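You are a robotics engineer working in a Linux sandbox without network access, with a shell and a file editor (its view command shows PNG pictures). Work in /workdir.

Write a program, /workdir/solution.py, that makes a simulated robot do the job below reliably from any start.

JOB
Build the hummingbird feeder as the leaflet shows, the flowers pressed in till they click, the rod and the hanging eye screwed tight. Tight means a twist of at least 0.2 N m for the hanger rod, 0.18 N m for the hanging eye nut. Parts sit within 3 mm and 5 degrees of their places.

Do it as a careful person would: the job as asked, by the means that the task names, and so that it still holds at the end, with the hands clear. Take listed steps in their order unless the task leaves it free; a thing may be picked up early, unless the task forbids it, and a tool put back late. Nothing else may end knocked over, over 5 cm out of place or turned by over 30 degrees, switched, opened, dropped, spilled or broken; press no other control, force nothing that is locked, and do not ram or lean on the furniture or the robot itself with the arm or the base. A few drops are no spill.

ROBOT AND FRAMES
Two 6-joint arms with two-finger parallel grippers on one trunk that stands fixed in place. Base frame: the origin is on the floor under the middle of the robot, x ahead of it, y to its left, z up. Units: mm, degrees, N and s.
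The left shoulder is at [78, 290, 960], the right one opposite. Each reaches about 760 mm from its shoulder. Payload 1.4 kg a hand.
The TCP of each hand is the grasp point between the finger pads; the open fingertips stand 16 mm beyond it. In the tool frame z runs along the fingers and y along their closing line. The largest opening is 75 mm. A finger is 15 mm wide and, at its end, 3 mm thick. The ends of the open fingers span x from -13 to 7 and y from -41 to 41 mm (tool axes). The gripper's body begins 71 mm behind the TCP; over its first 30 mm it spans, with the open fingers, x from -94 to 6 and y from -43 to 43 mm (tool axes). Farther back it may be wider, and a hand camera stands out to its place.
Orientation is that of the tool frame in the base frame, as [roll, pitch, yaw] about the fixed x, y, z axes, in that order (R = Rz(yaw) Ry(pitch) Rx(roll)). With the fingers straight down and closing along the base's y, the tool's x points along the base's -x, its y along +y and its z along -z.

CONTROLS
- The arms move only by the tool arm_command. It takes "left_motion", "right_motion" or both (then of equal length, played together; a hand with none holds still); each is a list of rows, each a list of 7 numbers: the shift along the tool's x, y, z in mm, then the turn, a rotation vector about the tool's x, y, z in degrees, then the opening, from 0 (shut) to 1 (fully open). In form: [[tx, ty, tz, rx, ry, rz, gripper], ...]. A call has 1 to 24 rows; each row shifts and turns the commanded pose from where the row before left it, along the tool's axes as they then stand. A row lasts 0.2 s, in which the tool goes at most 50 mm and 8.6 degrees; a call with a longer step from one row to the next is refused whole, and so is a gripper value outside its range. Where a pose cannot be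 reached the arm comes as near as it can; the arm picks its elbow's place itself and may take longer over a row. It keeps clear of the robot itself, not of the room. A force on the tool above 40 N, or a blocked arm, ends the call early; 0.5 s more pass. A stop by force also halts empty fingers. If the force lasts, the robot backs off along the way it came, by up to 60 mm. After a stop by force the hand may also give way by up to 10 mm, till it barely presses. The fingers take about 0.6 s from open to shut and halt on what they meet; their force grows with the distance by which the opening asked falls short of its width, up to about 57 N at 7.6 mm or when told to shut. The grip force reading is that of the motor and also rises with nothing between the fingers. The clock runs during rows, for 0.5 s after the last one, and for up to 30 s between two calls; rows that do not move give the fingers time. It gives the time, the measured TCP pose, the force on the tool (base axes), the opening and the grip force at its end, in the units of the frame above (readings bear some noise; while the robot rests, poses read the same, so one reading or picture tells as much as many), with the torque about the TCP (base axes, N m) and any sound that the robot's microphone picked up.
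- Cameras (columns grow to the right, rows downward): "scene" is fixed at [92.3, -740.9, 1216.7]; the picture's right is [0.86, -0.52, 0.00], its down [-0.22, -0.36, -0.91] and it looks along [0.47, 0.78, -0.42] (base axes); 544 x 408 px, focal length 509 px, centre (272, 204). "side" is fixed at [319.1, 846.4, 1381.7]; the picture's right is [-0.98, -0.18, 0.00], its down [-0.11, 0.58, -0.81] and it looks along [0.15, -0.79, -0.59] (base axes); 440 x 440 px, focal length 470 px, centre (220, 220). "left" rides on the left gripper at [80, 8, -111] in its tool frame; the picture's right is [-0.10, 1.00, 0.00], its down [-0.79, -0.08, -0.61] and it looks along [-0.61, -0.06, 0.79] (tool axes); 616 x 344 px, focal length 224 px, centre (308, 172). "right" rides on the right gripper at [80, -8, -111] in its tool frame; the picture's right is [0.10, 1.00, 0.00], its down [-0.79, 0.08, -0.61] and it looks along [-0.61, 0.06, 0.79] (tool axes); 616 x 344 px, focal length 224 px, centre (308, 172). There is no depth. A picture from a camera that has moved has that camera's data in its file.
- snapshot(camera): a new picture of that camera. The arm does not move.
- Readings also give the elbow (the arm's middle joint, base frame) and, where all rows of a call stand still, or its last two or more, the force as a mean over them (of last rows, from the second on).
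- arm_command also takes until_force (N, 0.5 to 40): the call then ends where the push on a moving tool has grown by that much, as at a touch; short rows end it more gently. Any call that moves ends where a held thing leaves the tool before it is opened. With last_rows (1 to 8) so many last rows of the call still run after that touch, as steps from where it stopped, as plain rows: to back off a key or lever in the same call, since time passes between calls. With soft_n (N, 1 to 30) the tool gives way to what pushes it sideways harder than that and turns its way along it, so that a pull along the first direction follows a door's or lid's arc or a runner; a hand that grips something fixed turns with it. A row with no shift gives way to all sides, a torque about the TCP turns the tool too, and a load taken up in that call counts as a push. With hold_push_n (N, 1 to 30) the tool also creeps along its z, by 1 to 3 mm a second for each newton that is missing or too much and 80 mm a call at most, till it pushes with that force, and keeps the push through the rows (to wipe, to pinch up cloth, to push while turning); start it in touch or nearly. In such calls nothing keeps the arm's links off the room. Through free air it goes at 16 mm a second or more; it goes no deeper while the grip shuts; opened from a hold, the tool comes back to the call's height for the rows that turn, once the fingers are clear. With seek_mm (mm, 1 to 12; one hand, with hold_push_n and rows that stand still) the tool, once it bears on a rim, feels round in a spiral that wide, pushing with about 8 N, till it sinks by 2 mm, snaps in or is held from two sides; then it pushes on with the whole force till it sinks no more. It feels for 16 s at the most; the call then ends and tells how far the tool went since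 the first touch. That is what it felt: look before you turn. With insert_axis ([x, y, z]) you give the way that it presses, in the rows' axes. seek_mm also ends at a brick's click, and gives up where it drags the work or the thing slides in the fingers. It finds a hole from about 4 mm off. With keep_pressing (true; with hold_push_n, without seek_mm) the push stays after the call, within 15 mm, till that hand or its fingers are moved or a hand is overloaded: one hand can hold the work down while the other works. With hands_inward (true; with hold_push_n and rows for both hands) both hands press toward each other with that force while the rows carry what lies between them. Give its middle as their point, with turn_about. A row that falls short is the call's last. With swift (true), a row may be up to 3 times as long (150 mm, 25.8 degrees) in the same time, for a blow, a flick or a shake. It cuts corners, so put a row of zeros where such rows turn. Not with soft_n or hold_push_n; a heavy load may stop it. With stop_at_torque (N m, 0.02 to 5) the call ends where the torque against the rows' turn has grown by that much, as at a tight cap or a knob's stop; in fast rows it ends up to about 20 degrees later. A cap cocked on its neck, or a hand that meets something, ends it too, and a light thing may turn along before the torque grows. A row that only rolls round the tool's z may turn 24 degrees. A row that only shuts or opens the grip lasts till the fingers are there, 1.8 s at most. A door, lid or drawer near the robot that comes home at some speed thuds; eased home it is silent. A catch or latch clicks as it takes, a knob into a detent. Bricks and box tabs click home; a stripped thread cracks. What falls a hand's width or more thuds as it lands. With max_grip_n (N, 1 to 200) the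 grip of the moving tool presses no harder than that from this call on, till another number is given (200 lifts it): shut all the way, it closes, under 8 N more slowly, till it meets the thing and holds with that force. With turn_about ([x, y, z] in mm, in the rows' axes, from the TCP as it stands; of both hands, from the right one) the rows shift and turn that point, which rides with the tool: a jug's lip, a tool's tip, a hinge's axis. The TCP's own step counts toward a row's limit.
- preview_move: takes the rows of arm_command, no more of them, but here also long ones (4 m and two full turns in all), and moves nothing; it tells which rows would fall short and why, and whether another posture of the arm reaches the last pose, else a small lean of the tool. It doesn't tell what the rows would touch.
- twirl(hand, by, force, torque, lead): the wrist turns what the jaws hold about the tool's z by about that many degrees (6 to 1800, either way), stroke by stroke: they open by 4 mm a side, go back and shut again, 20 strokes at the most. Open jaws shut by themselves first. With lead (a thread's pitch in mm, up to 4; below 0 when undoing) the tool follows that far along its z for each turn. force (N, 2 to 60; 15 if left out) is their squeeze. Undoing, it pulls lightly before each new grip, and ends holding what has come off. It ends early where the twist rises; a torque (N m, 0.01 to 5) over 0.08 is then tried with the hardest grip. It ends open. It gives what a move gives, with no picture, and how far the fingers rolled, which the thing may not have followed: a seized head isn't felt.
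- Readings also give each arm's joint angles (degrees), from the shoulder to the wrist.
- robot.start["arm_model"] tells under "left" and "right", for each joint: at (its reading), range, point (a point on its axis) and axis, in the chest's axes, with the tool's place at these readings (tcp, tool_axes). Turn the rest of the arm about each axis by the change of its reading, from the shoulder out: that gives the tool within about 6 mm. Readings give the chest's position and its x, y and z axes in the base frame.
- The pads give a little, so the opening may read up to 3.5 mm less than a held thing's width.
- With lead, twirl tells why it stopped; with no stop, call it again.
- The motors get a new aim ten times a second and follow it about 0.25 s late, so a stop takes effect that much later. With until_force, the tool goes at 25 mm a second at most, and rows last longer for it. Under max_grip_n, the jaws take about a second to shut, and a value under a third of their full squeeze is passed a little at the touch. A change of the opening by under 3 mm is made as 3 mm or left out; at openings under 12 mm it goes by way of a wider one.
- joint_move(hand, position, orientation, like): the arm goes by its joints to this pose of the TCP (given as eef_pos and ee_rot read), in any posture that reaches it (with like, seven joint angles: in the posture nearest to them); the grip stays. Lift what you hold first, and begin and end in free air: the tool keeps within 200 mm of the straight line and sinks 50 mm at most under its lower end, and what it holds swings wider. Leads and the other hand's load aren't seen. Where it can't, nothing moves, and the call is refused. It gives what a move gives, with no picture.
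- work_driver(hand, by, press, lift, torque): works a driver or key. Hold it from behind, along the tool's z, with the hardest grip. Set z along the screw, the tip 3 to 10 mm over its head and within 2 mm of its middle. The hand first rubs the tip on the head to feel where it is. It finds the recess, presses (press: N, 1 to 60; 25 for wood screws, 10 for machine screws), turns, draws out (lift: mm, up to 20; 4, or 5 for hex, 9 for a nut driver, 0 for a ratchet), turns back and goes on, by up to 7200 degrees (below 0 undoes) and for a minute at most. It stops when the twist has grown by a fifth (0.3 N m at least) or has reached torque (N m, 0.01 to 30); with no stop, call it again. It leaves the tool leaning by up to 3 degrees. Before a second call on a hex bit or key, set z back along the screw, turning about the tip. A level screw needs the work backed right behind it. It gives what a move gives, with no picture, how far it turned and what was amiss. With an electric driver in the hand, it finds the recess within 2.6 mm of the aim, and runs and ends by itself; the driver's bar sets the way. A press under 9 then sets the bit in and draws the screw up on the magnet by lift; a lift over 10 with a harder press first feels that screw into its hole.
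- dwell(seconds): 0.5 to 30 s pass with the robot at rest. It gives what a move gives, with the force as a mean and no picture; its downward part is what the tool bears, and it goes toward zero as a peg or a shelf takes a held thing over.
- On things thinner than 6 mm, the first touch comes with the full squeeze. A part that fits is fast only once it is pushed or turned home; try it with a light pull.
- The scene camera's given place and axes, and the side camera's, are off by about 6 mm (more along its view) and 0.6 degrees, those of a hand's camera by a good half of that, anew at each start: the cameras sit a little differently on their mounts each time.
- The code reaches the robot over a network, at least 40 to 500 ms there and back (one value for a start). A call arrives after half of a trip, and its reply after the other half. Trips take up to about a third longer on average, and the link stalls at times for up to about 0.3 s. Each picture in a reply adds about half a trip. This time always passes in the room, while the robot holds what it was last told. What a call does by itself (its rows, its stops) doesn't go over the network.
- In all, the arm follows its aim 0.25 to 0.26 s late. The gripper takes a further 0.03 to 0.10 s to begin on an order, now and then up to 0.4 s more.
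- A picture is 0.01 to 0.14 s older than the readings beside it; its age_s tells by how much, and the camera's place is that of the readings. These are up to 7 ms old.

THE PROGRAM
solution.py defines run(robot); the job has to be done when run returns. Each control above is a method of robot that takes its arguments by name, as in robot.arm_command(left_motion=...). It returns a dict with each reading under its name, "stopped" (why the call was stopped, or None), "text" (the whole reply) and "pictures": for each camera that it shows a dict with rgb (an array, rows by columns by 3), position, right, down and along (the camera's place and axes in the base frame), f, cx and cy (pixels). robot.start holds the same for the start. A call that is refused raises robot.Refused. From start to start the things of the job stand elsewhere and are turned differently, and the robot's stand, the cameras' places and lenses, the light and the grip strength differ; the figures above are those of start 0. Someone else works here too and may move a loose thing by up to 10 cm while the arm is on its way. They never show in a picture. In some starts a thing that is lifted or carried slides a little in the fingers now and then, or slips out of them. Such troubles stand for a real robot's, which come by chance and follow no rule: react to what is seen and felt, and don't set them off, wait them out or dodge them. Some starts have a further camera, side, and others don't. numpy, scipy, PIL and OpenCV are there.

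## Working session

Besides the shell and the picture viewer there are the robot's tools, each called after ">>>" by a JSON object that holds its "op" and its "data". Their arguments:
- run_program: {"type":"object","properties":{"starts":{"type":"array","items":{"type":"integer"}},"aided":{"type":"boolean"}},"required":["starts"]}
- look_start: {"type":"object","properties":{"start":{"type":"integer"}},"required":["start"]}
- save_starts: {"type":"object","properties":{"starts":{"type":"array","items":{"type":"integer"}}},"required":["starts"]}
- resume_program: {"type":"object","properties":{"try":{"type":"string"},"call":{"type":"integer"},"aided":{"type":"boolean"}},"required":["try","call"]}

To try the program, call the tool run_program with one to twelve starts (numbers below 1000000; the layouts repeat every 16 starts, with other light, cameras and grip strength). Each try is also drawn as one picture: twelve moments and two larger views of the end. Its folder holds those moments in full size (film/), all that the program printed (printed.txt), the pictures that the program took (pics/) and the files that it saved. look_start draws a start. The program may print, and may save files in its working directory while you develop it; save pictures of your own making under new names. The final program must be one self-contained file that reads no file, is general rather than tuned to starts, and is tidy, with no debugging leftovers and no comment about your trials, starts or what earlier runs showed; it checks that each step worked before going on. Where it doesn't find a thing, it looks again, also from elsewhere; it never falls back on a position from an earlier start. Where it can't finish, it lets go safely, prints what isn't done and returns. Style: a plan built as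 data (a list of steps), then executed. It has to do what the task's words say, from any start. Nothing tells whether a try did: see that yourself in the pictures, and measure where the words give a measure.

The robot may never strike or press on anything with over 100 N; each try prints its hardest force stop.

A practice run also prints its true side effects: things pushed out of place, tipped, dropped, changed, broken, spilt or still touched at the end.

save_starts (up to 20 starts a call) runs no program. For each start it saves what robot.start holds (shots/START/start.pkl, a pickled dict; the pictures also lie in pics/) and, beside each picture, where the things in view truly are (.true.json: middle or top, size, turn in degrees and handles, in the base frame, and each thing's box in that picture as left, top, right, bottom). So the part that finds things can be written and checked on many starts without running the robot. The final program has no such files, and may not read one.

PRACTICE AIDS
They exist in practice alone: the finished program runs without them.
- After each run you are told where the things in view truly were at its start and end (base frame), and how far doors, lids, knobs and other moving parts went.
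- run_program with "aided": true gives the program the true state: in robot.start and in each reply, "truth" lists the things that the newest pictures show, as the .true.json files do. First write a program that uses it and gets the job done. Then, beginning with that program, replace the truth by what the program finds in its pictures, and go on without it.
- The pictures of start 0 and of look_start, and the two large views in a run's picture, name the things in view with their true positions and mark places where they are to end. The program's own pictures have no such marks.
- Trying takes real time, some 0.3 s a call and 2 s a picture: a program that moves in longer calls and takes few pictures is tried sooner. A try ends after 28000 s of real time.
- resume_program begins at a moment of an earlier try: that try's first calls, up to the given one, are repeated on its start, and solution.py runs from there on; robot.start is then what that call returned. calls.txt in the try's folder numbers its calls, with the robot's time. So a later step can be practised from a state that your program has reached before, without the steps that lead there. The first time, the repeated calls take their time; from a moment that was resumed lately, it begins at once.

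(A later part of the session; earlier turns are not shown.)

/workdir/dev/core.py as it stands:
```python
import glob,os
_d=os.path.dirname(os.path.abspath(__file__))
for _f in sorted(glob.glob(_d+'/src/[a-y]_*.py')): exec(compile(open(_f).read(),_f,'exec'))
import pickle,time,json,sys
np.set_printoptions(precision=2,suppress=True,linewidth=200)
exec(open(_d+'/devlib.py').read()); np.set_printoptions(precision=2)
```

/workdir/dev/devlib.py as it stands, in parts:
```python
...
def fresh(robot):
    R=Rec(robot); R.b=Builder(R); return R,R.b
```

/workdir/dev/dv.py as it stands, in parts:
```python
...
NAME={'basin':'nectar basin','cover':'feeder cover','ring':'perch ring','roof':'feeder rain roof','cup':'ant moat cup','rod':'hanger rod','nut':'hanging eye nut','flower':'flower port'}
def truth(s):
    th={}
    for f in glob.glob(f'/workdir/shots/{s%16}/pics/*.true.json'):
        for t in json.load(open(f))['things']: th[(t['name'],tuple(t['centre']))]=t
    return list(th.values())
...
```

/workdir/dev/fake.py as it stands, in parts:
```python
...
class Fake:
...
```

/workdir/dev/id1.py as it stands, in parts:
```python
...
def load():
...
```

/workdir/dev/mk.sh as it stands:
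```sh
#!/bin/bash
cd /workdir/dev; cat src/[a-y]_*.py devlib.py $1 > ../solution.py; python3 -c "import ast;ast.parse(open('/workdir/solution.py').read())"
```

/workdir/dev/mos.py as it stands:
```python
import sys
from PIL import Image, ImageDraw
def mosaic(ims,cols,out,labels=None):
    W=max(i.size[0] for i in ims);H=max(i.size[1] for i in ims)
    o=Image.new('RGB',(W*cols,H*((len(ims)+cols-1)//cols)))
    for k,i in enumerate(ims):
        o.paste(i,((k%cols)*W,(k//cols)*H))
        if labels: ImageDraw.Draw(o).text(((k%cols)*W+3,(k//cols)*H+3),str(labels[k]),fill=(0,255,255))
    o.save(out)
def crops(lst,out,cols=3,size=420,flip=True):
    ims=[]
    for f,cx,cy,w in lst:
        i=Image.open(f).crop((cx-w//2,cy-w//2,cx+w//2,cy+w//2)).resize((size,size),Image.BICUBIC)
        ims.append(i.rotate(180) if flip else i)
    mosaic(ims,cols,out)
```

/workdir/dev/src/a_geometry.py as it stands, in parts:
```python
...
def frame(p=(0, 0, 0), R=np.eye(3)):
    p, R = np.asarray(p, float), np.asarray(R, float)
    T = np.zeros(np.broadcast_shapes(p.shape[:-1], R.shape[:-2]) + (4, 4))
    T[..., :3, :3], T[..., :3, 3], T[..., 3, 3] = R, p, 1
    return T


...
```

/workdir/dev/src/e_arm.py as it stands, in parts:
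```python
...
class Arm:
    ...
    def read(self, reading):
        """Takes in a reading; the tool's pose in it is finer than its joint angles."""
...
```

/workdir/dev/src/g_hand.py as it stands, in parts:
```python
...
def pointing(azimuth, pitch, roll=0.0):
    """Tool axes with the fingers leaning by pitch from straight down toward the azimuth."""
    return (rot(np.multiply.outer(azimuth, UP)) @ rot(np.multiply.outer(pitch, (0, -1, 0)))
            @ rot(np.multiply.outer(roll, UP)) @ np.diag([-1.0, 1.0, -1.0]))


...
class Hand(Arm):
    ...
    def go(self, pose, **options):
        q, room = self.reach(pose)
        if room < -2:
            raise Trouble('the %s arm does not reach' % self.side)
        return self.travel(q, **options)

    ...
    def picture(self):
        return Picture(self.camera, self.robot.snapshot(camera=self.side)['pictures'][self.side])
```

View /workdir/start0/pics/000_side.png

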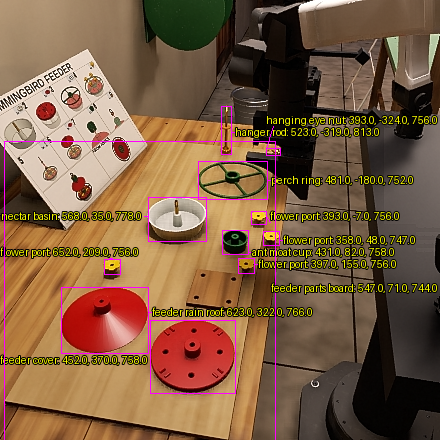

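```bash
cd /workdir; ls runs | tr '\n' ' '; ls runs/009_start4 runs/005_start*/ | head -60; cat runs/009_start4/log.txt | cut -c1-260; cat dev/t1.py
```

```text
002_start7 003_start0 004_start0 004_start16 005_start1 005_start10 005_start11 005_start12 005_start15 005_start2 005_start3 005_start5 005_start6 005_start7 006_start0 007_start0 007_start1 007_start2 007_start3 007_start4 007_start5 008_start1 008_start3 009_start1 009_start4 runs/005_start1/:
calls.txt
film
film.png
log.pkl
pics
printed.txt
solution.py

runs/005_start10/:
calls.txt
film
film.png
log.pkl
pics
printed.txt
solution.py

runs/005_start11/:
calls.txt
film
film.png
log.pkl
pics
printed.txt
solution.py

runs/005_start12/:
calls.txt
film
film.png
log.pkl
pics
printed.txt
solution.py

runs/005_start15/:
calls.txt
film
film.png
log.pkl
pics
printed.txt
solution.py

runs/005_start2/:
calls.txt
film
film.png
log.pkl
pics
printed.txt
solution.py

runs/005_start3/:
calls.txt
film
film.png
log.pkl
pics
[8 14] {'basin': [476.0, 182.0, 745.0], 'ring': [429.0, -46.0, 745.0], 'cover': [443.0, 484.0, 745.0], 'roof': [658.0, 380.0, 745.0], 'cup': [625.0, 54.0, 739.0], 'flower 1': [373.0, 289.0, 745.0], 'flower 2': [352.0, 113.0, 741.0], 'flower 3': [638.0, 199.0, 
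[8 14] CHECKPOINT survey
[8 14] 3.093050712922136 left 330.0 0.00011459665254114654 1.2258134240000005
[15 25] took 25.1 32.7 [-1.3  0.  27.1] cover [-30, 300, 14] yaw -80 tilt 0
[18 27] 1 [-1.4  0.1 27.1] cover [-29, 300, 46] yaw -80 tilt 0
[23 34] [['cover'], ['cover', 'basin']] rel [-3.7 -5.4 82.2  0.2] F [-4.2  0.7 -0.9] basin [478, 170, 778] yaw -90 tilt 0 | cover [-4, -4, 96] yaw -121 tilt 1
[23 34] CHECKPOINT hover
[27 37] [['cover'], ['cover', 'basin']] rel [-4.   1.1 68.6  0.9] F [-0.7  0.  -0.2] basin [478, 170, 778] yaw -90 tilt 0 | cover [-4, 2, 83] yaw -121 tilt 1
[28 39] trim [-1.9  0.3 69.   0.3]
[31 39] [['cover'], ['cover', 'basin']] rel [-2.2  0.5 68.6  0.4] F [-1.4  0.1 -1.2] basin [478, 170, 778] yaw -90 tilt 0 | cover [-2, 1, 82] yaw -121 tilt 1
[32 41] trim [-1.4  0.3 68.4  0.3]
[35 41] [['cover'], ['cover', 'basin']] rel [-1.5  0.5 68.4  0.3] F [-1.6  0.1 -0.8] basin [478, 170, 778] yaw -90 tilt 0 | cover [-1, 1, 82] yaw -121 tilt 0
[36 44] trim [-1.2  0.5 68.5  0.3]
[39 44] [['cover'], ['cover', 'basin']] rel [-1.2  0.5 68.5  0.3] F [-1.2 -0.  -1.3] basin [478, 170, 778] yaw -90 tilt 0 | cover [-1, 1, 83] yaw -121 tilt 0
[39 44] CHECKPOINT aligned
[41 46] 66 True rel [ 0.9  0.2 68.2  0.2] F [ 1.8 -0.4 -0.4] basin [478, 170, 778] yaw -90 tilt 0 | cover [1, 1, 82] yaw -121 tilt 1
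[43 49] 60 True rel [-0.3  0.2 60.3  0.2] F [-0.2 -0.1  0.1] basin [478, 170, 778] yaw -90 tilt 0 | cover [0, 1, 75] yaw -121 tilt 1
[45 51] 54 True rel [ 0.7 -0.1 54.2  0.1] F [-0.3 -0.1  0.7] basin [478, 170, 778] yaw -90 tilt 0 | cover [1, 1, 69] yaw -121 tilt 1
[47 53] 48 True rel [ 1.1 -0.4 49.   0.1] F [ 0.7 -0.4  0.4] basin [478, 170, 778] yaw -90 tilt 0 | cover [1, 1, 63] yaw -121 tilt 1
[49 55] 42 True rel [ 1.5 -0.2 47.4  0.2] F [-0.  -0.2  4.7] basin [479, 170, 778] yaw -90 tilt 0 | cover [0, 1, 62] yaw -120 tilt 1
[54 58] [[], []] rel [ 1.6  0.1 47.3  0.2] F [-0.2 -0.  -1.6] basin [479, 170, 778] yaw -90 tilt 0 | cover [-1, 0, 43] yaw -121 tilt 0
[54 58] CHECKPOINT cover
[55 58] every row is in reach
[56 58] left hand would fall short: row 1 (row 1: the arm would meet the other arm; short by 692.0 mm and 0.0 degrees; no clear posture reaches the last pose from here)
from dv import *
verb=len(sys.argv)>1
for s in map(int,sys.argv[1:] or (1,2,3,5,6,7,10,11,12,15)):
    L=pickle.load(open(f'/workdir/runs/005_start{s}/log.pkl','rb')); st=L[0][2]; w,A=world_for(st); t0=time.time(); n=0; ims=[]
    if verb: w.trace=lambda part,area,stance,turn,score,fit: print('   try',part.kind,int(area),stance.tilt,turn,round(score,2),fit and (round(fit.quality,2),int(fit.count)),part.place.round())
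    for k,Q,r in L[1:]:
        if k=='play':
            for a in A.values(): a.read(r)
            continue
        for h,d in r['pictures'].items():
            if h not in A: continue
            pic=Picture(A[h].camera,d); n+=1; q={}
            if A[h].width>20: f=w.track(pic,A[h]); q['fing']=f and round(f.quality,2)
            for p in w.things():
                if w.outline(pic,p,8)[1]>.2:
                    f=w.track(pic,p); q[p.kind+str(len(q))]=f and round(f.quality,2)
                    if f: settle(w,p)
            find(w,pic)
            if verb: print(h,' '.join(f'{k}={v}' for k,v in q.items())); ims.append(draw(w,pic,k=1))
            if n==2: first=[k for k,p in w.parts.items() if not p.known]
    e=errors(w,truth(s)); v=np.array([x for x in e.values() if x is not None]); m=np.median(v,0)
    print(s,f'{(time.time()-t0)/n:.2f}s/pic','missing first',first,'missing',[k for k,x in e.items() if x is None],'rms',np.sqrt(np.median(v**2,0)),'bad',{k:x.round().tolist() for k,x in e.items() if x is not None and (np.abs(x)>[2.5,2.5,2,4]).any()},'unlevel',[k for k,p in w.parts.items() if p.known and not p.level])
    if verb: mosaic(ims[:4],2,'/tmp/c.png')
```

```bash
cd /workdir/dev; cat > /tmp/a.py <<'E'
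from dv import *
for n in range(16):
    th=truth(n); o=[]
    for k in NAME:
        o.append(k[:3]+' '+' '.join(f"{t['centre'][0]:.0f},{t['centre'][1]:.0f}"+('' if k not in('flower','nut') else f",{t['centre'][2]-700:.0f}")+(f"t{t['tilt']:.0f}" if t['tilt']>3 else '') for t in th if t['name']==NAME[k]))
    print(n,'|'.join(o))
for n in (0,4,7,9):
    s=pickle.load(open(f'/workdir/shots/{n}/start.pkl','rb')); print(n,s['left_eef_pos'],s['left_ee_rot'],s['right_eef_pos'],s['right_ee_rot'],s['chest position'])
E
python3 - < /tmp/a.py
```

```text
0 bas 568,35|cov 452,370|rin 481,-180|roo 623,322|cup 431,82|rod 523,-319|nut 393,-324,56t90|flo 397,155,56 393,-7,56 358,48,47 652,209,56
1 bas 437,224|cov 409,525|rin 412,40|roo 625,478|cup 595,78|rod 465,-166|nut 533,-198,56t90|flo 600,199,56 312,304,47 552,320,56 639,263,56
2 bas 476,197|cov 450,481|rin 559,-58|roo 621,432|cup 406,5|rod 517,-209|nut 398,-214,56t90|flo 354,240,47 357,145,47 646,307,56 600,190,56
3 bas 475,63|cov 448,320|rin 468,-230|roo 657,137|cup 621,-136|rod 508,-370|nut 375,-401,56t90|flo 355,175,43t61 380,-62,56 468,200,56 675,1,56
4 bas 478,170|cov 448,470|rin 430,-46|roo 660,364|cup 620,45|rod 508,-220|nut 536,-270,47t90|flo 635,189,56 358,98,47 377,278,56 468,290,56
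5 bas 428,220|cov 360,494|rin 533,-19|roo 568,470|cup 312,81t21|rod 458,-170|nut 554,-168,56t90|flo 328,219,56 612,219,56 541,320,56 332,316,56
6 bas 555,68|cov 461,381|rin 564,-163|roo 718,303|cup 390,11|rod 515,-310|nut 441,-94,56t90|flo 431,81,56 522,253,56 480,261,56 586,310,56
7 bas 478,73|cov 412,358|rin 474,-177|roo 672,272|cup 589,18|rod 517,-316|nut 407,-364,47t90|flo 382,131,56 590,77,56 449,158,52t61 486,-33,56
8 bas 478,170|cov 448,470|rin 584,-70|roo 679,353|cup 413,60|rod 508,-220|nut 413,-281,47t90|flo 614,185,56 362,163,47 593,237,56 360,346,47
9 bas 486,74|cov 456,374|rin 476,-176|roo 706,252|cup 452,-29|rod 516,-316|nut 590,-339,56t90|flo 382,92,56 363,238,47 553,259,56 666,-39,56
10 bas 479,215|cov 451,528|rin 448,-46|roo 659,358|cup 628,161|rod 511,-175|nut 568,-218,47t90|flo 578,530,56 378,234,56 524,394,56 585,60,56
11 bas 491,180|cov 441,445|rin 602,-55|roo 611,397|cup 433,-67|rod 511,-244|nut 396,-260,56t90|flo 611,180,56 382,229,56 616,280,56 357,-43,44t61
12 bas 474,179|cov 451,480|rin 459,-70|roo 720,426t6|cup 620,33|rod 496,-211|nut 483,85,56t90|flo 590,224,56 360,202,47 640,295,56 518,358,56
13 bas 499,85|cov 409,343|rin 456,-216|roo 659,268|cup 401,-76|rod 496,-356|nut 453,-347,56t90|flo 634,75,56 395,15,56 541,-71,56 481,-84,56
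14 bas 468,-18|cov 448,320|rin 468,-230|roo 694,240|cup 609,-23|rod 508,-370|nut 449,-412,47t90|flo 605,84,56 377,181,56 511,206,56 662,106,56
15 bas 518,234|cov 438,505|rin 493,-49|roo 681,466|cup 500,91|rod 518,-183|nut 354,-94,43t112|flo 415,194,56 631,161,56 656,333,56 585,90,56
0 [300.6, 143.7, 966.3] [-179.4, -0.3, 179.6] [304.0, -132.4, 966.2] [179.4, -0.4, -179.3] [0.0, 0.1, 959.9]
4 [238.1, 486.6, 961.7] [179.9, -0.8, -179.2] [280.6, -433.5, 961.1] [-179.7, -1.0, 179.3] [0.1, -0.2, 960.0]
7 [276.4, 443.3, 963.4] [179.9, -1.2, -179.3] [331.4, -216.2, 965.5] [179.8, 0.1, -179.6] [-0.0, 0.1, 959.9]
9 [272.1, 450.2, 998.8] [179.5, -0.4, -179.2] [300.6, -141.9, 1002.1] [179.3, -0.4, -179.5] [0.1, -0.0, 959.9]
```

```bash
cd /workdir/dev; cat > e2.py <<'E'
LK={'left':[(330,370,1000,5,0),(470,300,975,0,12),(320,150,995,-15,-3),(450,140,970,-15,12),(440,460,970,15,12)],
    'right':[(330,-270,1000,0,0),(470,-200,975,8,12),(300,-80,995,20,-3),(420,-60,970,20,12),(460,-380,970,-8,12)]}
def run(robot):
    R,b=fresh(robot); say=R.say
    def at(h,i):
        x,y,z,a,p=LK[h.side][i]; h.go(frame((x,y,z),pointing(a,p)),speed=80); R.b=None; h.picture()
    at(b.right,0)
    for i in (0,2,3,1,4,0): at(b.left,i)
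    for i in (2,3,1,4): at(b.right,i)
E
./mk.sh e2.py; cat > /tmp/a.py <<'E'
from fake import *
exec(open('e2.py').read())
import os; os.chdir('/tmp')
for n in range(16):
    F=Fake(n); run(F); print(n,round(F.t),end='; ')
E
python3 - < /tmp/a.py
```

```text
0 28; 1 28; 2 28; 3 27; 4 27; 5 27; 6 28; 7 26; 8 27; 9 27; 10 27; 11 27; 12 28; 13 26; 14 26; 15 27; 
```

>>> {"op": "run_program", "data": {"starts": [100,101,102,103,104,105,106,107,108,109,110,111]}}

```text
start 100: the program ran to its end; ended at 25 s after 22 calls; force stops 0; side effects: none; picture: runs/010_start100/film.png
truly, at the start (base frame, mm): nectar basin middle [478.0, 170.0, 778.0], turned -90.0 degrees; feeder cover middle [448.0, 470.0, 758.0], turned -80.0 degrees; perch ring middle [430.0, -46.0, 752.0], turned -19.0 degrees; feeder rain roof middle [660.0, 364.0, 766.0], turned 128.0 degrees; ant moat cup middle [620.0, 45.0, 758.0], turned 103.0 degrees; hanger rod middle [508.0, -220.0, 813.0], turned -90.0 degrees; hanging eye nut middle [536.0, -270.0, 747.0], turned 136.0 degrees; flower port middle [635.0, 189.0, 756.0], turned 5.0 degrees; flower port middle [358.0, 98.0, 747.0], turned 104.0 degrees; flower port middle [377.0, 278.0, 756.0], turned -4.0 degrees; flower port middle [468.0, 290.0, 756.0], turned -90.0 degrees; feeder parts board middle [538.0, 170.0, 744.0], turned -90.0 degrees
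truly, at the end (base frame, mm): nectar basin middle [478.0, 170.0, 778.0], turned -90.0 degrees; feeder cover middle [448.0, 470.0, 758.0], turned -80.0 degrees; perch ring middle [430.0, -46.0, 752.0], turned -19.0 degrees; feeder rain roof middle [660.0, 364.0, 766.0], turned 128.0 degrees; ant moat cup middle [620.0, 45.0, 758.0], turned 103.0 degrees; hanger rod middle [508.0, -220.0, 813.0], turned -90.0 degrees; hanging eye nut middle [536.0, -270.0, 747.0], turned 136.0 degrees; flower port middle [635.0, 189.0, 756.0], turned 5.0 degrees; flower port middle [358.0, 98.0, 747.0], turned 104.0 degrees; flower port middle [377.0, 278.0, 756.0], turned -4.0 degrees; flower port middle [468.0, 290.0, 756.0], turned -90.0 degrees; feeder parts board middle [538.0, 170.0, 744.0], turned -90.0 degrees

start 101: the program ran to its end; ended at 25 s after 22 calls; force stops 0; side effects: none; picture: runs/010_start101/film.png
truly, at the start (base frame, mm): nectar basin middle [428.0, 220.0, 778.0], turned -90.0 degrees; feeder cover middle [360.0, 494.0, 758.0], turned 52.0 degrees; perch ring middle [533.0, -19.0, 752.0], turned 32.0 degrees; feeder rain roof middle [568.0, 470.0, 766.0], turned -90.0 degrees; ant moat cup middle [312.0, 81.0, 757.0], turned 31.0 degrees; hanger rod middle [458.0, -170.0, 813.0], turned -90.0 degrees; hanging eye nut middle [554.0, -168.0, 756.0], turned 161.0 degrees; flower port middle [328.0, 219.0, 756.0], turned 157.0 degrees; flower port middle [612.0, 219.0, 756.0], turned 77.0 degrees; flower port middle [541.0, 320.0, 756.0], turned 27.0 degrees; flower port middle [332.0, 316.0, 756.0], turned 68.0 degrees; feeder parts board middle [488.0, 220.0, 744.0], turned -90.0 degrees
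truly, at the end (base frame, mm): nectar basin middle [428.0, 220.0, 778.0], turned -90.0 degrees; feeder cover middle [360.0, 494.0, 758.0], turned 52.0 degrees; perch ring middle [533.0, -19.0, 752.0], turned 32.0 degrees; feeder rain roof middle [568.0, 470.0, 766.0], turned -90.0 degrees; ant moat cup middle [312.0, 81.0, 757.0], turned 31.0 degrees; hanger rod middle [458.0, -170.0, 813.0], turned -90.0 degrees; hanging eye nut middle [554.0, -168.0, 756.0], turned 161.0 degrees; flower port middle [328.0, 219.0, 756.0], turned 157.0 degrees; flower port middle [612.0, 219.0, 756.0], turned 77.0 degrees; flower port middle [541.0, 320.0, 756.0], turned 27.0 degrees; flower port middle [332.0, 316.0, 756.0], turned 68.0 degrees; feeder parts board middle [488.0, 220.0, 744.0], turned -90.0 degrees

start 102: the program ran to its end; ended at 26 s after 22 calls; force stops 0; side effects: none; picture: runs/010_start102/film.png
truly, at the start (base frame, mm): nectar basin middle [555.0, 68.0, 778.0], turned 138.0 degrees; feeder cover middle [461.0, 381.0, 758.0], turned -80.0 degrees; perch ring middle [564.0, -163.0, 752.0], turned 89.0 degrees; feeder rain roof middle [718.0, 303.0, 766.0], turned 5.0 degrees; ant moat cup middle [390.0, 11.0, 758.0], turned -57.0 degrees; hanger rod middle [515.0, -310.0, 813.0], turned -90.0 degrees; hanging eye nut middle [441.0, -94.0, 756.0], turned 74.0 degrees; flower port middle [431.0, 81.0, 756.0], turned -11.0 degrees; flower port middle [522.0, 253.0, 756.0], turned 178.0 degrees; flower port middle [480.0, 261.0, 756.0], turned -90.0 degrees; flower port middle [586.0, 310.0, 756.0], turned -153.0 degrees
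truly, at the end (base frame, mm): nectar basin middle [555.0, 68.0, 778.0], turned 138.0 degrees; feeder cover middle [461.0, 381.0, 758.0], turned -80.0 degrees; perch ring middle [564.0, -163.0, 752.0], turned 89.0 degrees; feeder rain roof middle [718.0, 303.0, 766.0], turned 5.0 degrees; ant moat cup middle [390.0, 11.0, 758.0], turned -57.0 degrees; hanger rod middle [515.0, -310.0, 813.0], turned -90.0 degrees; hanging eye nut middle [441.0, -94.0, 756.0], turned 74.0 degrees; flower port middle [431.0, 81.0, 756.0], turned -11.0 degrees; flower port middle [522.0, 253.0, 756.0], turned 178.0 degrees; flower port middle [480.0, 261.0, 756.0], turned -90.0 degrees; flower port middle [586.0, 310.0, 756.0], turned -153.0 degrees; feeder parts board middle [548.0, 80.0, 744.0], turned -90.0 degrees

start 103: the program ran to its end; ended at 25 s after 22 calls; force stops 0; side effects: none; picture: runs/010_start103/film.png
truly, at the start (base frame, mm): nectar basin middle [478.0, 73.0, 778.0], turned -89.0 degrees; feeder cover middle [412.0, 358.0, 758.0], turned -11.0 degrees; perch ring middle [474.0, -177.0, 752.0], turned -101.0 degrees; feeder rain roof middle [672.0, 272.0, 766.0], turned 147.0 degrees; ant moat cup middle [589.0, 18.0, 758.0], turned -79.0 degrees; hanger rod middle [517.0, -316.0, 813.0], turned -89.0 degrees; hanging eye nut middle [407.0, -364.0, 747.0], turned 131.0 degrees; flower port middle [382.0, 131.0, 756.0], turned 79.0 degrees; flower port middle [590.0, 77.0, 756.0], turned -174.0 degrees; flower port middle [449.0, 158.0, 752.0], turned -69.0 degrees; flower port middle [486.0, -33.0, 756.0], turned 108.0 degrees; feeder parts board middle [538.0, 74.0, 744.0], turned -89.0 degrees
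truly, at the end (base frame, mm): nectar basin middle [478.0, 73.0, 778.0], turned -89.0 degrees; feeder cover middle [412.0, 358.0, 758.0], turned -11.0 degrees; perch ring middle [474.0, -177.0, 752.0], turned -101.0 degrees; feeder rain roof middle [672.0, 272.0, 766.0], turned 147.0 degrees; ant moat cup middle [589.0, 18.0, 758.0], turned -79.0 degrees; hanger rod middle [517.0, -316.0, 813.0], turned -89.0 degrees; hanging eye nut middle [407.0, -364.0, 747.0], turned 131.0 degrees; flower port middle [382.0, 131.0, 756.0], turned 79.0 degrees; flower port middle [590.0, 77.0, 756.0], turned -174.0 degrees; flower port middle [449.0, 158.0, 752.0], turned -69.0 degrees; flower port middle [486.0, -33.0, 756.0], turned 108.0 degrees; feeder parts board middle [538.0, 74.0, 744.0], turned -89.0 degrees

start 104: the program ran to its end; ended at 27 s after 22 calls; force stops 0; side effects: none; picture: runs/010_start104/film.png
truly, at the start (base frame, mm): nectar basin middle [478.0, 170.0, 778.0], turned -90.0 degrees; feeder cover middle [448.0, 470.0, 758.0], turned -80.0 degrees; perch ring middle [584.0, -70.0, 752.0], turned -39.0 degrees; feeder rain roof middle [679.0, 353.0, 766.0], turned -77.0 degrees; ant moat cup middle [413.0, 60.0, 758.0], turned -90.0 degrees; hanger rod middle [508.0, -220.0, 813.0], turned -90.0 degrees; hanging eye nut middle [413.0, -281.0, 747.0], turned -74.0 degrees; flower port middle [614.0, 185.0, 756.0], turned 8.0 degrees; flower port middle [362.0, 163.0, 747.0], turned 72.0 degrees; flower port middle [593.0, 237.0, 756.0], turned 5.0 degrees; flower port middle [360.0, 346.0, 747.0], turned -3.0 degrees; feeder parts board middle [538.0, 170.0, 744.0], turned -90.0 degrees
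truly, at the end (base frame, mm): nectar basin middle [478.0, 170.0, 778.0], turned -90.0 degrees; feeder cover middle [448.0, 470.0, 758.0], turned -80.0 degrees; perch ring middle [584.0, -70.0, 752.0], turned -39.0 degrees; feeder rain roof middle [679.0, 353.0, 766.0], turned -77.0 degrees; ant moat cup middle [413.0, 60.0, 758.0], turned -90.0 degrees; hanger rod middle [508.0, -220.0, 813.0], turned -90.0 degrees; hanging eye nut middle [413.0, -281.0, 747.0], turned -74.0 degrees; flower port middle [614.0, 185.0, 756.0], turned 8.0 degrees; flower port middle [362.0, 163.0, 747.0], turned 72.0 degrees; flower port middle [593.0, 237.0, 756.0], turned 5.0 degrees; flower port middle [360.0, 346.0, 747.0], turned -3.0 degrees; feeder parts board middle [538.0, 170.0, 744.0], turned -90.0 degrees

start 105: the program ran to its end; ended at 23 s after 22 calls; force stops 0; side effects: none; picture: runs/010_start105/film.png
truly, at the start (base frame, mm): nectar basin middle [486.0, 74.0, 778.0], turned -90.0 degrees; feeder cover middle [456.0, 374.0, 758.0], turned -80.0 degrees; perch ring middle [476.0, -176.0, 752.0], turned -102.0 degrees; feeder rain roof middle [706.0, 252.0, 766.0], turned 31.0 degrees; ant moat cup middle [452.0, -29.0, 758.0], turned 1.0 degrees; hanger rod middle [516.0, -316.0, 813.0], turned -90.0 degrees; hanging eye nut middle [590.0, -339.0, 756.0], turned 153.0 degrees; flower port middle [382.0, 92.0, 756.0], turned -108.0 degrees; flower port middle [363.0, 238.0, 747.0], turned -78.0 degrees; flower port middle [553.0, 259.0, 756.0], turned -124.0 degrees; flower port middle [666.0, -39.0, 756.0], turned 67.0 degrees; feeder parts board middle [546.0, 74.0, 744.0], turned -90.0 degrees
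truly, at the end (base frame, mm): nectar basin middle [486.0, 74.0, 778.0], turned -90.0 degrees; feeder cover middle [456.0, 374.0, 758.0], turned -80.0 degrees; perch ring middle [476.0, -176.0, 752.0], turned -102.0 degrees; feeder rain roof middle [706.0, 252.0, 766.0], turned 31.0 degrees; ant moat cup middle [452.0, -29.0, 758.0], turned 1.0 degrees; hanger rod middle [516.0, -316.0, 813.0], turned -90.0 degrees; hanging eye nut middle [590.0, -339.0, 756.0], turned 153.0 degrees; flower port middle [382.0, 92.0, 756.0], turned -108.0 degrees; flower port middle [363.0, 238.0, 747.0], turned -78.0 degrees; flower port middle [553.0, 259.0, 756.0], turned -124.0 degrees; flower port middle [666.0, -39.0, 756.0], turned 67.0 degrees; feeder parts board middle [546.0, 74.0, 744.0], turned -90.0 degrees

start 106: the program ran to its end; ended at 25 s after 22 calls; force stops 0; side effects: none; picture: runs/010_start106/film.png
truly, at the start (base frame, mm): nectar basin middle [479.0, 215.0, 778.0], turned -90.0 degrees; feeder cover middle [451.0, 528.0, 758.0], turned 69.0 degrees; perch ring middle [448.0, -46.0, 752.0], turned 179.0 degrees; feeder rain roof middle [659.0, 358.0, 766.0], turned 66.0 degrees; ant moat cup middle [628.0, 161.0, 758.0], turned -164.0 degrees; hanger rod middle [511.0, -175.0, 813.0], turned -90.0 degrees; hanging eye nut middle [568.0, -218.0, 747.0], turned -177.0 degrees; flower port middle [578.0, 530.0, 756.0], turned 76.0 degrees; flower port middle [378.0, 234.0, 756.0], turned -21.0 degrees; flower port middle [524.0, 394.0, 756.0], turned 33.0 degrees; flower port middle [585.0, 60.0, 756.0], turned -177.0 degrees
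truly, at the end (base frame, mm): nectar basin middle [479.0, 215.0, 778.0], turned -90.0 degrees; feeder cover middle [451.0, 528.0, 758.0], turned 69.0 degrees; perch ring middle [448.0, -46.0, 752.0], turned 179.0 degrees; feeder rain roof middle [659.0, 358.0, 766.0], turned 66.0 degrees; ant moat cup middle [628.0, 161.0, 758.0], turned -164.0 degrees; hanger rod middle [511.0, -175.0, 813.0], turned -90.0 degrees; hanging eye nut middle [568.0, -218.0, 747.0], turned -177.0 degrees; flower port middle [578.0, 530.0, 756.0], turned 76.0 degrees; flower port middle [378.0, 234.0, 756.0], turned -21.0 degrees; flower port middle [524.0, 394.0, 756.0], turned 33.0 degrees; flower port middle [585.0, 60.0, 756.0], turned -177.0 degrees; feeder parts board middle [539.0, 216.0, 744.0], turned -90.0 degrees

start 107: the program ran to its end; ended at 35 s after 22 calls; force stops 0; side effects: none; picture: runs/010_start107/film.png
truly, at the start (base frame, mm): nectar basin middle [491.0, 180.0, 778.0], turned -99.0 degrees; feeder cover middle [441.0, 445.0, 758.0], turned -79.0 degrees; perch ring middle [602.0, -55.0, 752.0], turned -57.0 degrees; feeder rain roof middle [611.0, 397.0, 766.0], turned -89.0 degrees; ant moat cup middle [433.0, -67.0, 758.0], turned -6.0 degrees; hanger rod middle [511.0, -244.0, 813.0], turned -89.0 degrees; hanging eye nut middle [396.0, -260.0, 756.0], turned -9.0 degrees; flower port middle [611.0, 180.0, 756.0], turned 119.0 degrees; flower port middle [382.0, 229.0, 756.0], turned 1.0 degrees; flower port middle [616.0, 280.0, 756.0], turned -161.0 degrees; flower port middle [357.0, -43.0, 744.0], turned -159.0 degrees; feeder parts board middle [535.0, 146.0, 744.0], turned -89.0 degrees
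truly, at the end (base frame, mm): nectar basin middle [491.0, 180.0, 778.0], turned -99.0 degrees; feeder cover middle [441.0, 445.0, 758.0], turned -79.0 degrees; perch ring middle [602.0, -55.0, 752.0], turned -57.0 degrees; feeder rain roof middle [611.0, 397.0, 766.0], turned -89.0 degrees; ant moat cup middle [433.0, -67.0, 758.0], turned -6.0 degrees; hanger rod middle [511.0, -244.0, 813.0], turned -89.0 degrees; hanging eye nut middle [396.0, -260.0, 756.0], turned -9.0 degrees; flower port middle [611.0, 180.0, 756.0], turned 119.0 degrees; flower port middle [382.0, 229.0, 756.0], turned 1.0 degrees; flower port middle [616.0, 280.0, 756.0], turned -161.0 degrees; flower port middle [357.0, -43.0, 744.0], turned -159.0 degrees; feeder parts board middle [535.0, 146.0, 744.0], turned -89.0 degrees

start 108: the program ran to its end; ended at 30 s after 22 calls; force stops 0; side effects: none; picture: runs/010_start108/film.png
truly, at the start (base frame, mm): nectar basin middle [474.0, 179.0, 778.0], turned -91.0 degrees; feeder cover middle [451.0, 480.0, 758.0], turned -81.0 degrees; perch ring middle [459.0, -70.0, 752.0], turned -103.0 degrees; feeder rain roof middle [720.0, 426.0, 765.0], turned -141.0 degrees; ant moat cup middle [620.0, 33.0, 758.0], turned 75.0 degrees; hanger rod middle [496.0, -211.0, 813.0], turned -91.0 degrees; hanging eye nut middle [483.0, 85.0, 756.0], turned -169.0 degrees; flower port middle [590.0, 224.0, 756.0], turned 154.0 degrees; flower port middle [360.0, 202.0, 747.0], turned 113.0 degrees; flower port middle [640.0, 295.0, 756.0], turned 102.0 degrees; flower port middle [518.0, 358.0, 756.0], turned 121.0 degrees; feeder parts board middle [534.0, 178.0, 744.0], turned -91.0 degrees
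truly, at the end (base frame, mm): nectar basin middle [474.0, 179.0, 778.0], turned -91.0 degrees; feeder cover middle [451.0, 480.0, 758.0], turned -81.0 degrees; perch ring middle [459.0, -70.0, 752.0], turned -103.0 degrees; feeder rain roof middle [720.0, 426.0, 765.0], turned -141.0 degrees; ant moat cup middle [620.0, 33.0, 758.0], turned 75.0 degrees; hanger rod middle [496.0, -211.0, 813.0], turned -91.0 degrees; hanging eye nut middle [483.0, 85.0, 756.0], turned -169.0 degrees; flower port middle [590.0, 224.0, 756.0], turned 154.0 degrees; flower port middle [360.0, 202.0, 747.0], turned 113.0 degrees; flower port middle [640.0, 295.0, 756.0], turned 102.0 degrees; flower port middle [518.0, 358.0, 756.0], turned 121.0 degrees; feeder parts board middle [534.0, 178.0, 744.0], turned -91.0 degrees

start 109: the program ran to its end; ended at 28 s after 22 calls; force stops 0; side effects: none; picture: runs/010_start109/film.png
truly, at the start (base frame, mm): nectar basin middle [499.0, 85.0, 778.0], turned -89.0 degrees; feeder cover middle [409.0, 343.0, 758.0], turned -83.0 degrees; perch ring middle [456.0, -216.0, 752.0], turned -102.0 degrees; feeder rain roof middle [659.0, 268.0, 766.0], turned 164.0 degrees; ant moat cup middle [401.0, -76.0, 758.0], turned -90.0 degrees; hanger rod middle [496.0, -356.0, 813.0], turned -90.0 degrees; hanging eye nut middle [453.0, -347.0, 756.0], turned -1.0 degrees; flower port middle [634.0, 75.0, 756.0], turned 44.0 degrees; flower port middle [395.0, 15.0, 756.0], turned 145.0 degrees; flower port middle [541.0, -71.0, 756.0], turned -128.0 degrees; flower port middle [481.0, -84.0, 756.0], turned 87.0 degrees; feeder parts board middle [526.0, 34.0, 744.0], turned -90.0 degrees
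truly, at the end (base frame, mm): nectar basin middle [499.0, 85.0, 778.0], turned -89.0 degrees; feeder cover middle [409.0, 343.0, 758.0], turned -83.0 degrees; perch ring middle [456.0, -216.0, 752.0], turned -102.0 degrees; feeder rain roof middle [659.0, 268.0, 766.0], turned 164.0 degrees; ant moat cup middle [401.0, -76.0, 758.0], turned -90.0 degrees; hanger rod middle [496.0, -356.0, 813.0], turned -90.0 degrees; hanging eye nut middle [453.0, -347.0, 756.0], turned -1.0 degrees; flower port middle [634.0, 75.0, 756.0], turned 44.0 degrees; flower port middle [395.0, 15.0, 756.0], turned 145.0 degrees; flower port middle [541.0, -71.0, 756.0], turned -128.0 degrees; flower port middle [481.0, -84.0, 756.0], turned 87.0 degrees

start 110: the program ran to its end; ended at 23 s after 22 calls; force stops 0; side effects: none; picture: runs/010_start110/film.png
truly, at the start (base frame, mm): nectar basin middle [468.0, -18.0, 778.0], turned -69.0 degrees; feeder cover middle [448.0, 320.0, 758.0], turned -80.0 degrees; perch ring middle [468.0, -230.0, 752.0], turned -102.0 degrees; feeder rain roof middle [694.0, 240.0, 766.0], turned 9.0 degrees; ant moat cup middle [609.0, -23.0, 758.0], turned 145.0 degrees; hanger rod middle [508.0, -370.0, 813.0], turned -90.0 degrees; hanging eye nut middle [449.0, -412.0, 747.0], turned -178.0 degrees; flower port middle [605.0, 84.0, 756.0], turned 96.0 degrees; flower port middle [377.0, 181.0, 756.0], turned -153.0 degrees; flower port middle [511.0, 206.0, 756.0], turned -111.0 degrees; flower port middle [662.0, 106.0, 756.0], turned -127.0 degrees; feeder parts board middle [538.0, 20.0, 744.0], turned -90.0 degrees
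truly, at the end (base frame, mm): nectar basin middle [468.0, -18.0, 778.0], turned -69.0 degrees; feeder cover middle [448.0, 320.0, 758.0], turned -80.0 degrees; perch ring middle [468.0, -230.0, 752.0], turned -102.0 degrees; feeder rain roof middle [694.0, 240.0, 766.0], turned 9.0 degrees; ant moat cup middle [609.0, -23.0, 758.0], turned 145.0 degrees; hanger rod middle [508.0, -370.0, 813.0], turned -90.0 degrees; hanging eye nut middle [449.0, -412.0, 747.0], turned -178.0 degrees; flower port middle [605.0, 84.0, 756.0], turned 96.0 degrees; flower port middle [377.0, 181.0, 756.0], turned -153.0 degrees; flower port middle [511.0, 206.0, 756.0], turned -111.0 degrees; flower port middle [662.0, 106.0, 756.0], turned -127.0 degrees

start 111: the program ran to its end; ended at 25 s after 22 calls; force stops 0; side effects: none; picture: runs/010_start111/film.png
truly, at the start (base frame, mm): nectar basin middle [518.0, 234.0, 778.0], turned 3.0 degrees; feeder cover middle [438.0, 504.0, 758.0], turned -78.0 degrees; perch ring middle [493.0, -49.0, 752.0], turned 1.0 degrees; feeder rain roof middle [681.0, 466.0, 766.0], turned 40.0 degrees; ant moat cup middle [500.0, 91.0, 758.0], turned -167.0 degrees; hanger rod middle [518.0, -183.0, 813.0], turned -88.0 degrees; hanging eye nut middle [354.0, -94.0, 743.0], turned -71.0 degrees; flower port middle [415.0, 194.0, 756.0], turned -19.0 degrees; flower port middle [631.0, 161.0, 756.0], turned -6.0 degrees; flower port middle [656.0, 333.0, 756.0], turned 177.0 degrees; flower port middle [585.0, 90.0, 756.0], turned -78.0 degrees
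truly, at the end (base frame, mm): nectar basin middle [518.0, 234.0, 778.0], turned 3.0 degrees; feeder cover middle [438.0, 504.0, 758.0], turned -78.0 degrees; perch ring middle [493.0, -49.0, 752.0], turned 1.0 degrees; feeder rain roof middle [681.0, 466.0, 766.0], turned 40.0 degrees; ant moat cup middle [500.0, 91.0, 758.0], turned -167.0 degrees; hanger rod middle [518.0, -183.0, 813.0], turned -88.0 degrees; hanging eye nut middle [354.0, -94.0, 743.0], turned -71.0 degrees; flower port middle [415.0, 194.0, 756.0], turned -19.0 degrees; flower port middle [631.0, 161.0, 756.0], turned -6.0 degrees; flower port middle [656.0, 333.0, 756.0], turned 177.0 degrees; flower port middle [585.0, 90.0, 756.0], turned -78.0 degrees; feeder parts board middle [537.0, 207.0, 744.0], turned -88.0 degrees
```

>>> {"op": "run_program", "data": {"starts": [112,113,114,115,119,123,127,131]}}

```text
start 112: the program ran to its end; ended at 33 s after 22 calls; force stops 0; side effects: none; picture: runs/011_start112/film.png
truly, at the start (base frame, mm): nectar basin middle [568.0, 35.0, 778.0], turned 52.0 degrees; feeder cover middle [452.0, 370.0, 758.0], turned -79.0 degrees; perch ring middle [481.0, -180.0, 752.0], turned -101.0 degrees; feeder rain roof middle [623.0, 322.0, 766.0], turned -89.0 degrees; ant moat cup middle [431.0, 82.0, 758.0], turned -99.0 degrees; hanger rod middle [523.0, -319.0, 813.0], turned -89.0 degrees; hanging eye nut middle [393.0, -324.0, 756.0], turned 82.0 degrees; flower port middle [397.0, 155.0, 756.0], turned 115.0 degrees; flower port middle [393.0, -7.0, 756.0], turned -157.0 degrees; flower port middle [358.0, 48.0, 747.0], turned -88.0 degrees; flower port middle [652.0, 209.0, 756.0], turned -156.0 degrees;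 feeder parts board middle [547.0, 71.0, 744.0], turned -89.0 degrees
truly, at the end (base frame, mm): nectar basin middle [568.0, 35.0, 778.0], turned 52.0 degrees; feeder cover middle [452.0, 370.0, 758.0], turned -79.0 degrees; perch ring middle [481.0, -180.0, 752.0], turned -101.0 degrees; feeder rain roof middle [623.0, 322.0, 766.0], turned -89.0 degrees; ant moat cup middle [431.0, 82.0, 758.0], turned -99.0 degrees; hanger rod middle [523.0, -319.0, 813.0], turned -89.0 degrees; hanging eye nut middle [393.0, -324.0, 756.0], turned 82.0 degrees; flower port middle [397.0, 155.0, 756.0], turned 115.0 degrees; flower port middle [393.0, -7.0, 756.0], turned -157.0 degrees; flower port middle [358.0, 48.0, 747.0], turned -88.0 degrees; flower port middle [652.0, 209.0, 756.0], turned -156.0 degrees

start 113: the program ran to its end; ended at 25 s after 22 calls; force stops 0; side effects: none; picture: runs/011_start113/film.png
truly, at the start (base frame, mm): nectar basin middle [437.0, 224.0, 778.0], turned -90.0 degrees; feeder cover middle [409.0, 525.0, 758.0], turned -80.0 degrees; perch ring middle [412.0, 40.0, 752.0], turned 97.0 degrees; feeder rain roof middle [625.0, 478.0, 766.0], turned 94.0 degrees; ant moat cup middle [595.0, 78.0, 758.0], turned -19.0 degrees; hanger rod middle [465.0, -166.0, 813.0], turned -90.0 degrees; hanging eye nut middle [533.0, -198.0, 756.0], turned -107.0 degrees; flower port middle [600.0, 199.0, 756.0], turned 43.0 degrees; flower port middle [312.0, 304.0, 747.0], turned -179.0 degrees; flower port middle [552.0, 320.0, 756.0], turned 24.0 degrees; flower port middle [639.0, 263.0, 756.0], turned 163.0 degrees; feeder parts board middle [497.0, 224.0, 744.0], turned -90.0 degrees
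truly, at the end (base frame, mm): nectar basin middle [437.0, 224.0, 778.0], turned -90.0 degrees; feeder cover middle [409.0, 525.0, 758.0], turned -80.0 degrees; perch ring middle [412.0, 40.0, 752.0], turned 97.0 degrees; feeder rain roof middle [625.0, 478.0, 766.0], turned 94.0 degrees; ant moat cup middle [595.0, 78.0, 758.0], turned -19.0 degrees; hanger rod middle [465.0, -166.0, 813.0], turned -90.0 degrees; hanging eye nut middle [533.0, -198.0, 756.0], turned -107.0 degrees; flower port middle [600.0, 199.0, 756.0], turned 43.0 degrees; flower port middle [312.0, 304.0, 747.0], turned -179.0 degrees; flower port middle [552.0, 320.0, 756.0], turned 24.0 degrees; flower port middle [639.0, 263.0, 756.0], turned 163.0 degrees; feeder parts board middle [497.0, 224.0, 744.0], turned -90.0 degrees

start 114: the program ran to its end; ended at 28 s after 22 calls; force stops 0; side effects: none; picture: runs/011_start114/film.png
truly, at the start (base frame, mm): nectar basin middle [476.0, 197.0, 778.0], turned -156.0 degrees; feeder cover middle [450.0, 481.0, 758.0], turned -79.0 degrees; perch ring middle [559.0, -58.0, 752.0], turned -170.0 degrees; feeder rain roof middle [621.0, 432.0, 766.0], turned -89.0 degrees; ant moat cup middle [406.0, 5.0, 758.0], turned 55.0 degrees; hanger rod middle [517.0, -209.0, 813.0], turned -89.0 degrees; hanging eye nut middle [398.0, -214.0, 756.0], turned -170.0 degrees; flower port middle [354.0, 240.0, 747.0], turned -33.0 degrees; flower port middle [357.0, 145.0, 747.0], turned 89.0 degrees; flower port middle [646.0, 307.0, 756.0], turned -170.0 degrees; flower port middle [600.0, 190.0, 756.0], turned 50.0 degrees; feeder parts board middle [543.0, 182.0, 744.0], turned -89.0 degrees
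truly, at the end (base frame, mm): nectar basin middle [476.0, 197.0, 778.0], turned -156.0 degrees; feeder cover middle [450.0, 481.0, 758.0], turned -79.0 degrees; perch ring middle [559.0, -58.0, 752.0], turned -170.0 degrees; feeder rain roof middle [621.0, 432.0, 766.0], turned -89.0 degrees; ant moat cup middle [406.0, 5.0, 758.0], turned 55.0 degrees; hanger rod middle [517.0, -209.0, 813.0], turned -89.0 degrees; hanging eye nut middle [398.0, -214.0, 756.0], turned -170.0 degrees; flower port middle [354.0, 240.0, 747.0], turned -33.0 degrees; flower port middle [357.0, 145.0, 747.0], turned 89.0 degrees; flower port middle [646.0, 307.0, 756.0], turned -170.0 degrees; flower port middle [600.0, 190.0, 756.0], turned 50.0 degrees; feeder parts board middle [543.0, 182.0, 744.0], turned -89.0 degrees

start 115: the program ran to its end; ended at 29 s after 22 calls; force stops 0; side effects: none; picture: runs/011_start115/film.png
truly, at the start (base frame, mm): nectar basin middle [475.0, 63.0, 778.0], turned 177.0 degrees; feeder cover middle [448.0, 320.0, 758.0], turned -80.0 degrees; perch ring middle [468.0, -230.0, 752.0], turned -102.0 degrees; feeder rain roof middle [657.0, 137.0, 766.0], turned 72.0 degrees; ant moat cup middle [621.0, -136.0, 758.0], turned 76.0 degrees; hanger rod middle [508.0, -370.0, 813.0], turned -90.0 degrees; hanging eye nut middle [375.0, -401.0, 756.0], turned 124.0 degrees; flower port middle [355.0, 175.0, 743.0], turned -131.0 degrees; flower port middle [380.0, -62.0, 756.0], turned 59.0 degrees; flower port middle [468.0, 200.0, 756.0], turned -90.0 degrees; flower port middle [675.0, 1.0, 756.0], turned -12.0 degrees; feeder parts board middle [538.0, 20.0, 744.0], turned -90.0 degrees
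truly, at the end (base frame, mm): nectar basin middle [475.0, 63.0, 778.0], turned 177.0 degrees; feeder cover middle [448.0, 320.0, 758.0], turned -80.0 degrees; perch ring middle [468.0, -230.0, 752.0], turned -102.0 degrees; feeder rain roof middle [657.0, 137.0, 766.0], turned 72.0 degrees; ant moat cup middle [621.0, -136.0, 758.0], turned 76.0 degrees; hanger rod middle [508.0, -370.0, 813.0], turned -90.0 degrees; hanging eye nut middle [375.0, -401.0, 756.0], turned 124.0 degrees; flower port middle [355.0, 175.0, 743.0], turned -131.0 degrees; flower port middle [380.0, -62.0, 756.0], turned 59.0 degrees; flower port middle [468.0, 200.0, 756.0], turned -90.0 degrees; flower port middle [675.0, 1.0, 756.0], turned -12.0 degrees

start 119: the program ran to its end; ended at 31 s after 22 calls; force stops 0; side effects: none; picture: runs/011_start119/film.png
truly, at the start (base frame, mm): nectar basin middle [478.0, 73.0, 778.0], turned -89.0 degrees; feeder cover middle [412.0, 358.0, 758.0], turned -11.0 degrees; perch ring middle [474.0, -177.0, 752.0], turned -101.0 degrees; feeder rain roof middle [672.0, 272.0, 766.0], turned 147.0 degrees; ant moat cup middle [589.0, 18.0, 758.0], turned -79.0 degrees; hanger rod middle [517.0, -316.0, 813.0], turned -89.0 degrees; hanging eye nut middle [407.0, -364.0, 747.0], turned 131.0 degrees; flower port middle [382.0, 131.0, 756.0], turned 79.0 degrees; flower port middle [590.0, 77.0, 756.0], turned -174.0 degrees; flower port middle [449.0, 158.0, 752.0], turned -69.0 degrees; flower port middle [486.0, -33.0, 756.0], turned 108.0 degrees; feeder parts board middle [538.0, 74.0, 744.0], turned -89.0 degrees
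truly, at the end (base frame, mm): nectar basin middle [478.0, 73.0, 778.0], turned -89.0 degrees; feeder cover middle [412.0, 358.0, 758.0], turned -11.0 degrees; perch ring middle [474.0, -177.0, 752.0], turned -101.0 degrees; feeder rain roof middle [672.0, 272.0, 766.0], turned 147.0 degrees; ant moat cup middle [589.0, 18.0, 758.0], turned -79.0 degrees; hanger rod middle [517.0, -316.0, 813.0], turned -89.0 degrees; hanging eye nut middle [407.0, -364.0, 747.0], turned 131.0 degrees; flower port middle [382.0, 131.0, 756.0], turned 79.0 degrees; flower port middle [590.0, 77.0, 756.0], turned -174.0 degrees; flower port middle [449.0, 158.0, 752.0], turned -69.0 degrees; flower port middle [486.0, -33.0, 756.0], turned 108.0 degrees; feeder parts board middle [538.0, 74.0, 744.0], turned -89.0 degrees

start 123: the program ran to its end; ended at 26 s after 22 calls; force stops 0; side effects: none; picture: runs/011_start123/film.png
truly, at the start (base frame, mm): nectar basin middle [490.0, 180.0, 778.0], turned -99.0 degrees; feeder cover middle [440.0, 445.0, 758.0], turned -79.0 degrees; perch ring middle [602.0, -55.0, 752.0], turned -57.0 degrees; feeder rain roof middle [611.0, 398.0, 766.0], turned -89.0 degrees; ant moat cup middle [433.0, -67.0, 758.0], turned -6.0 degrees; hanger rod middle [511.0, -244.0, 813.0], turned -89.0 degrees; hanging eye nut middle [396.0, -260.0, 756.0], turned -9.0 degrees; flower port middle [610.0, 181.0, 756.0], turned 119.0 degrees; flower port middle [382.0, 229.0, 756.0], turned 1.0 degrees; flower port middle [616.0, 281.0, 756.0], turned -161.0 degrees; flower port middle [357.0, -43.0, 744.0], turned -159.0 degrees; feeder parts board middle [535.0, 146.0, 744.0], turned -89.0 degrees
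truly, at the end (base frame, mm): nectar basin middle [490.0, 180.0, 778.0], turned -99.0 degrees; feeder cover middle [440.0, 445.0, 758.0], turned -79.0 degrees; perch ring middle [602.0, -55.0, 752.0], turned -57.0 degrees; feeder rain roof middle [611.0, 398.0, 766.0], turned -89.0 degrees; ant moat cup middle [433.0, -67.0, 758.0], turned -6.0 degrees; hanger rod middle [511.0, -244.0, 813.0], turned -89.0 degrees; hanging eye nut middle [396.0, -260.0, 756.0], turned -9.0 degrees; flower port middle [610.0, 181.0, 756.0], turned 119.0 degrees; flower port middle [382.0, 229.0, 756.0], turned 1.0 degrees; flower port middle [616.0, 281.0, 756.0], turned -161.0 degrees; flower port middle [357.0, -43.0, 744.0], turned -159.0 degrees; feeder parts board middle [535.0, 146.0, 744.0], turned -89.0 degrees

start 127: the program ran to its end; ended at 25 s after 22 calls; force stops 0; side effects: none; picture: runs/011_start127/film.png
truly, at the start (base frame, mm): nectar basin middle [518.0, 234.0, 778.0], turned 3.0 degrees; feeder cover middle [438.0, 504.0, 758.0], turned -78.0 degrees; perch ring middle [493.0, -49.0, 752.0], turned 1.0 degrees; feeder rain roof middle [681.0, 466.0, 766.0], turned 40.0 degrees; ant moat cup middle [500.0, 91.0, 758.0], turned -167.0 degrees; hanger rod middle [518.0, -183.0, 813.0], turned -88.0 degrees; hanging eye nut middle [354.0, -94.0, 743.0], turned -71.0 degrees; flower port middle [415.0, 194.0, 756.0], turned -19.0 degrees; flower port middle [631.0, 161.0, 756.0], turned -6.0 degrees; flower port middle [656.0, 333.0, 756.0], turned 177.0 degrees; flower port middle [585.0, 90.0, 756.0], turned -78.0 degrees; feeder parts board middle [537.0, 207.0, 744.0], turned -88.0 degrees
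truly, at the end (base frame, mm): nectar basin middle [518.0, 234.0, 778.0], turned 3.0 degrees; feeder cover middle [438.0, 504.0, 758.0], turned -78.0 degrees; perch ring middle [493.0, -49.0, 752.0], turned 1.0 degrees; feeder rain roof middle [681.0, 466.0, 766.0], turned 40.0 degrees; ant moat cup middle [500.0, 91.0, 758.0], turned -167.0 degrees; hanger rod middle [518.0, -183.0, 813.0], turned -88.0 degrees; hanging eye nut middle [354.0, -94.0, 743.0], turned -71.0 degrees; flower port middle [415.0, 194.0, 756.0], turned -19.0 degrees; flower port middle [631.0, 161.0, 756.0], turned -6.0 degrees; flower port middle [656.0, 333.0, 756.0], turned 177.0 degrees; flower port middle [585.0, 90.0, 756.0], turned -78.0 degrees; feeder parts board middle [537.0, 207.0, 744.0], turned -88.0 degrees

start 131: the program ran to its end; ended at 25 s after 22 calls; force stops 0; side effects: none; picture: runs/011_start131/film.png
truly, at the start (base frame, mm): nectar basin middle [475.0, 63.0, 778.0], turned 177.0 degrees; feeder cover middle [448.0, 320.0, 758.0], turned -80.0 degrees; perch ring middle [468.0, -230.0, 752.0], turned -102.0 degrees; feeder rain roof middle [657.0, 137.0, 766.0], turned 72.0 degrees; ant moat cup middle [621.0, -136.0, 758.0], turned 76.0 degrees; hanger rod middle [508.0, -370.0, 813.0], turned -90.0 degrees; hanging eye nut middle [375.0, -401.0, 756.0], turned 124.0 degrees; flower port middle [355.0, 175.0, 743.0], turned -131.0 degrees; flower port middle [380.0, -62.0, 756.0], turned 59.0 degrees; flower port middle [468.0, 200.0, 756.0], turned -90.0 degrees; flower port middle [675.0, 1.0, 756.0], turned -12.0 degrees; feeder parts board middle [538.0, 20.0, 744.0], turned -90.0 degrees
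truly, at the end (base frame, mm): nectar basin middle [475.0, 63.0, 778.0], turned 177.0 degrees; feeder cover middle [448.0, 320.0, 758.0], turned -80.0 degrees; perch ring middle [468.0, -230.0, 752.0], turned -102.0 degrees; feeder rain roof middle [657.0, 137.0, 766.0], turned 72.0 degrees; ant moat cup middle [621.0, -136.0, 758.0], turned 76.0 degrees; hanger rod middle [508.0, -370.0, 813.0], turned -90.0 degrees; hanging eye nut middle [375.0, -401.0, 756.0], turned 124.0 degrees; flower port middle [355.0, 175.0, 743.0], turned -131.0 degrees; flower port middle [380.0, -62.0, 756.0], turned 59.0 degrees; flower port middle [468.0, 200.0, 756.0], turned -90.0 degrees; flower port middle [675.0, 1.0, 756.0], turned -12.0 degrees
```

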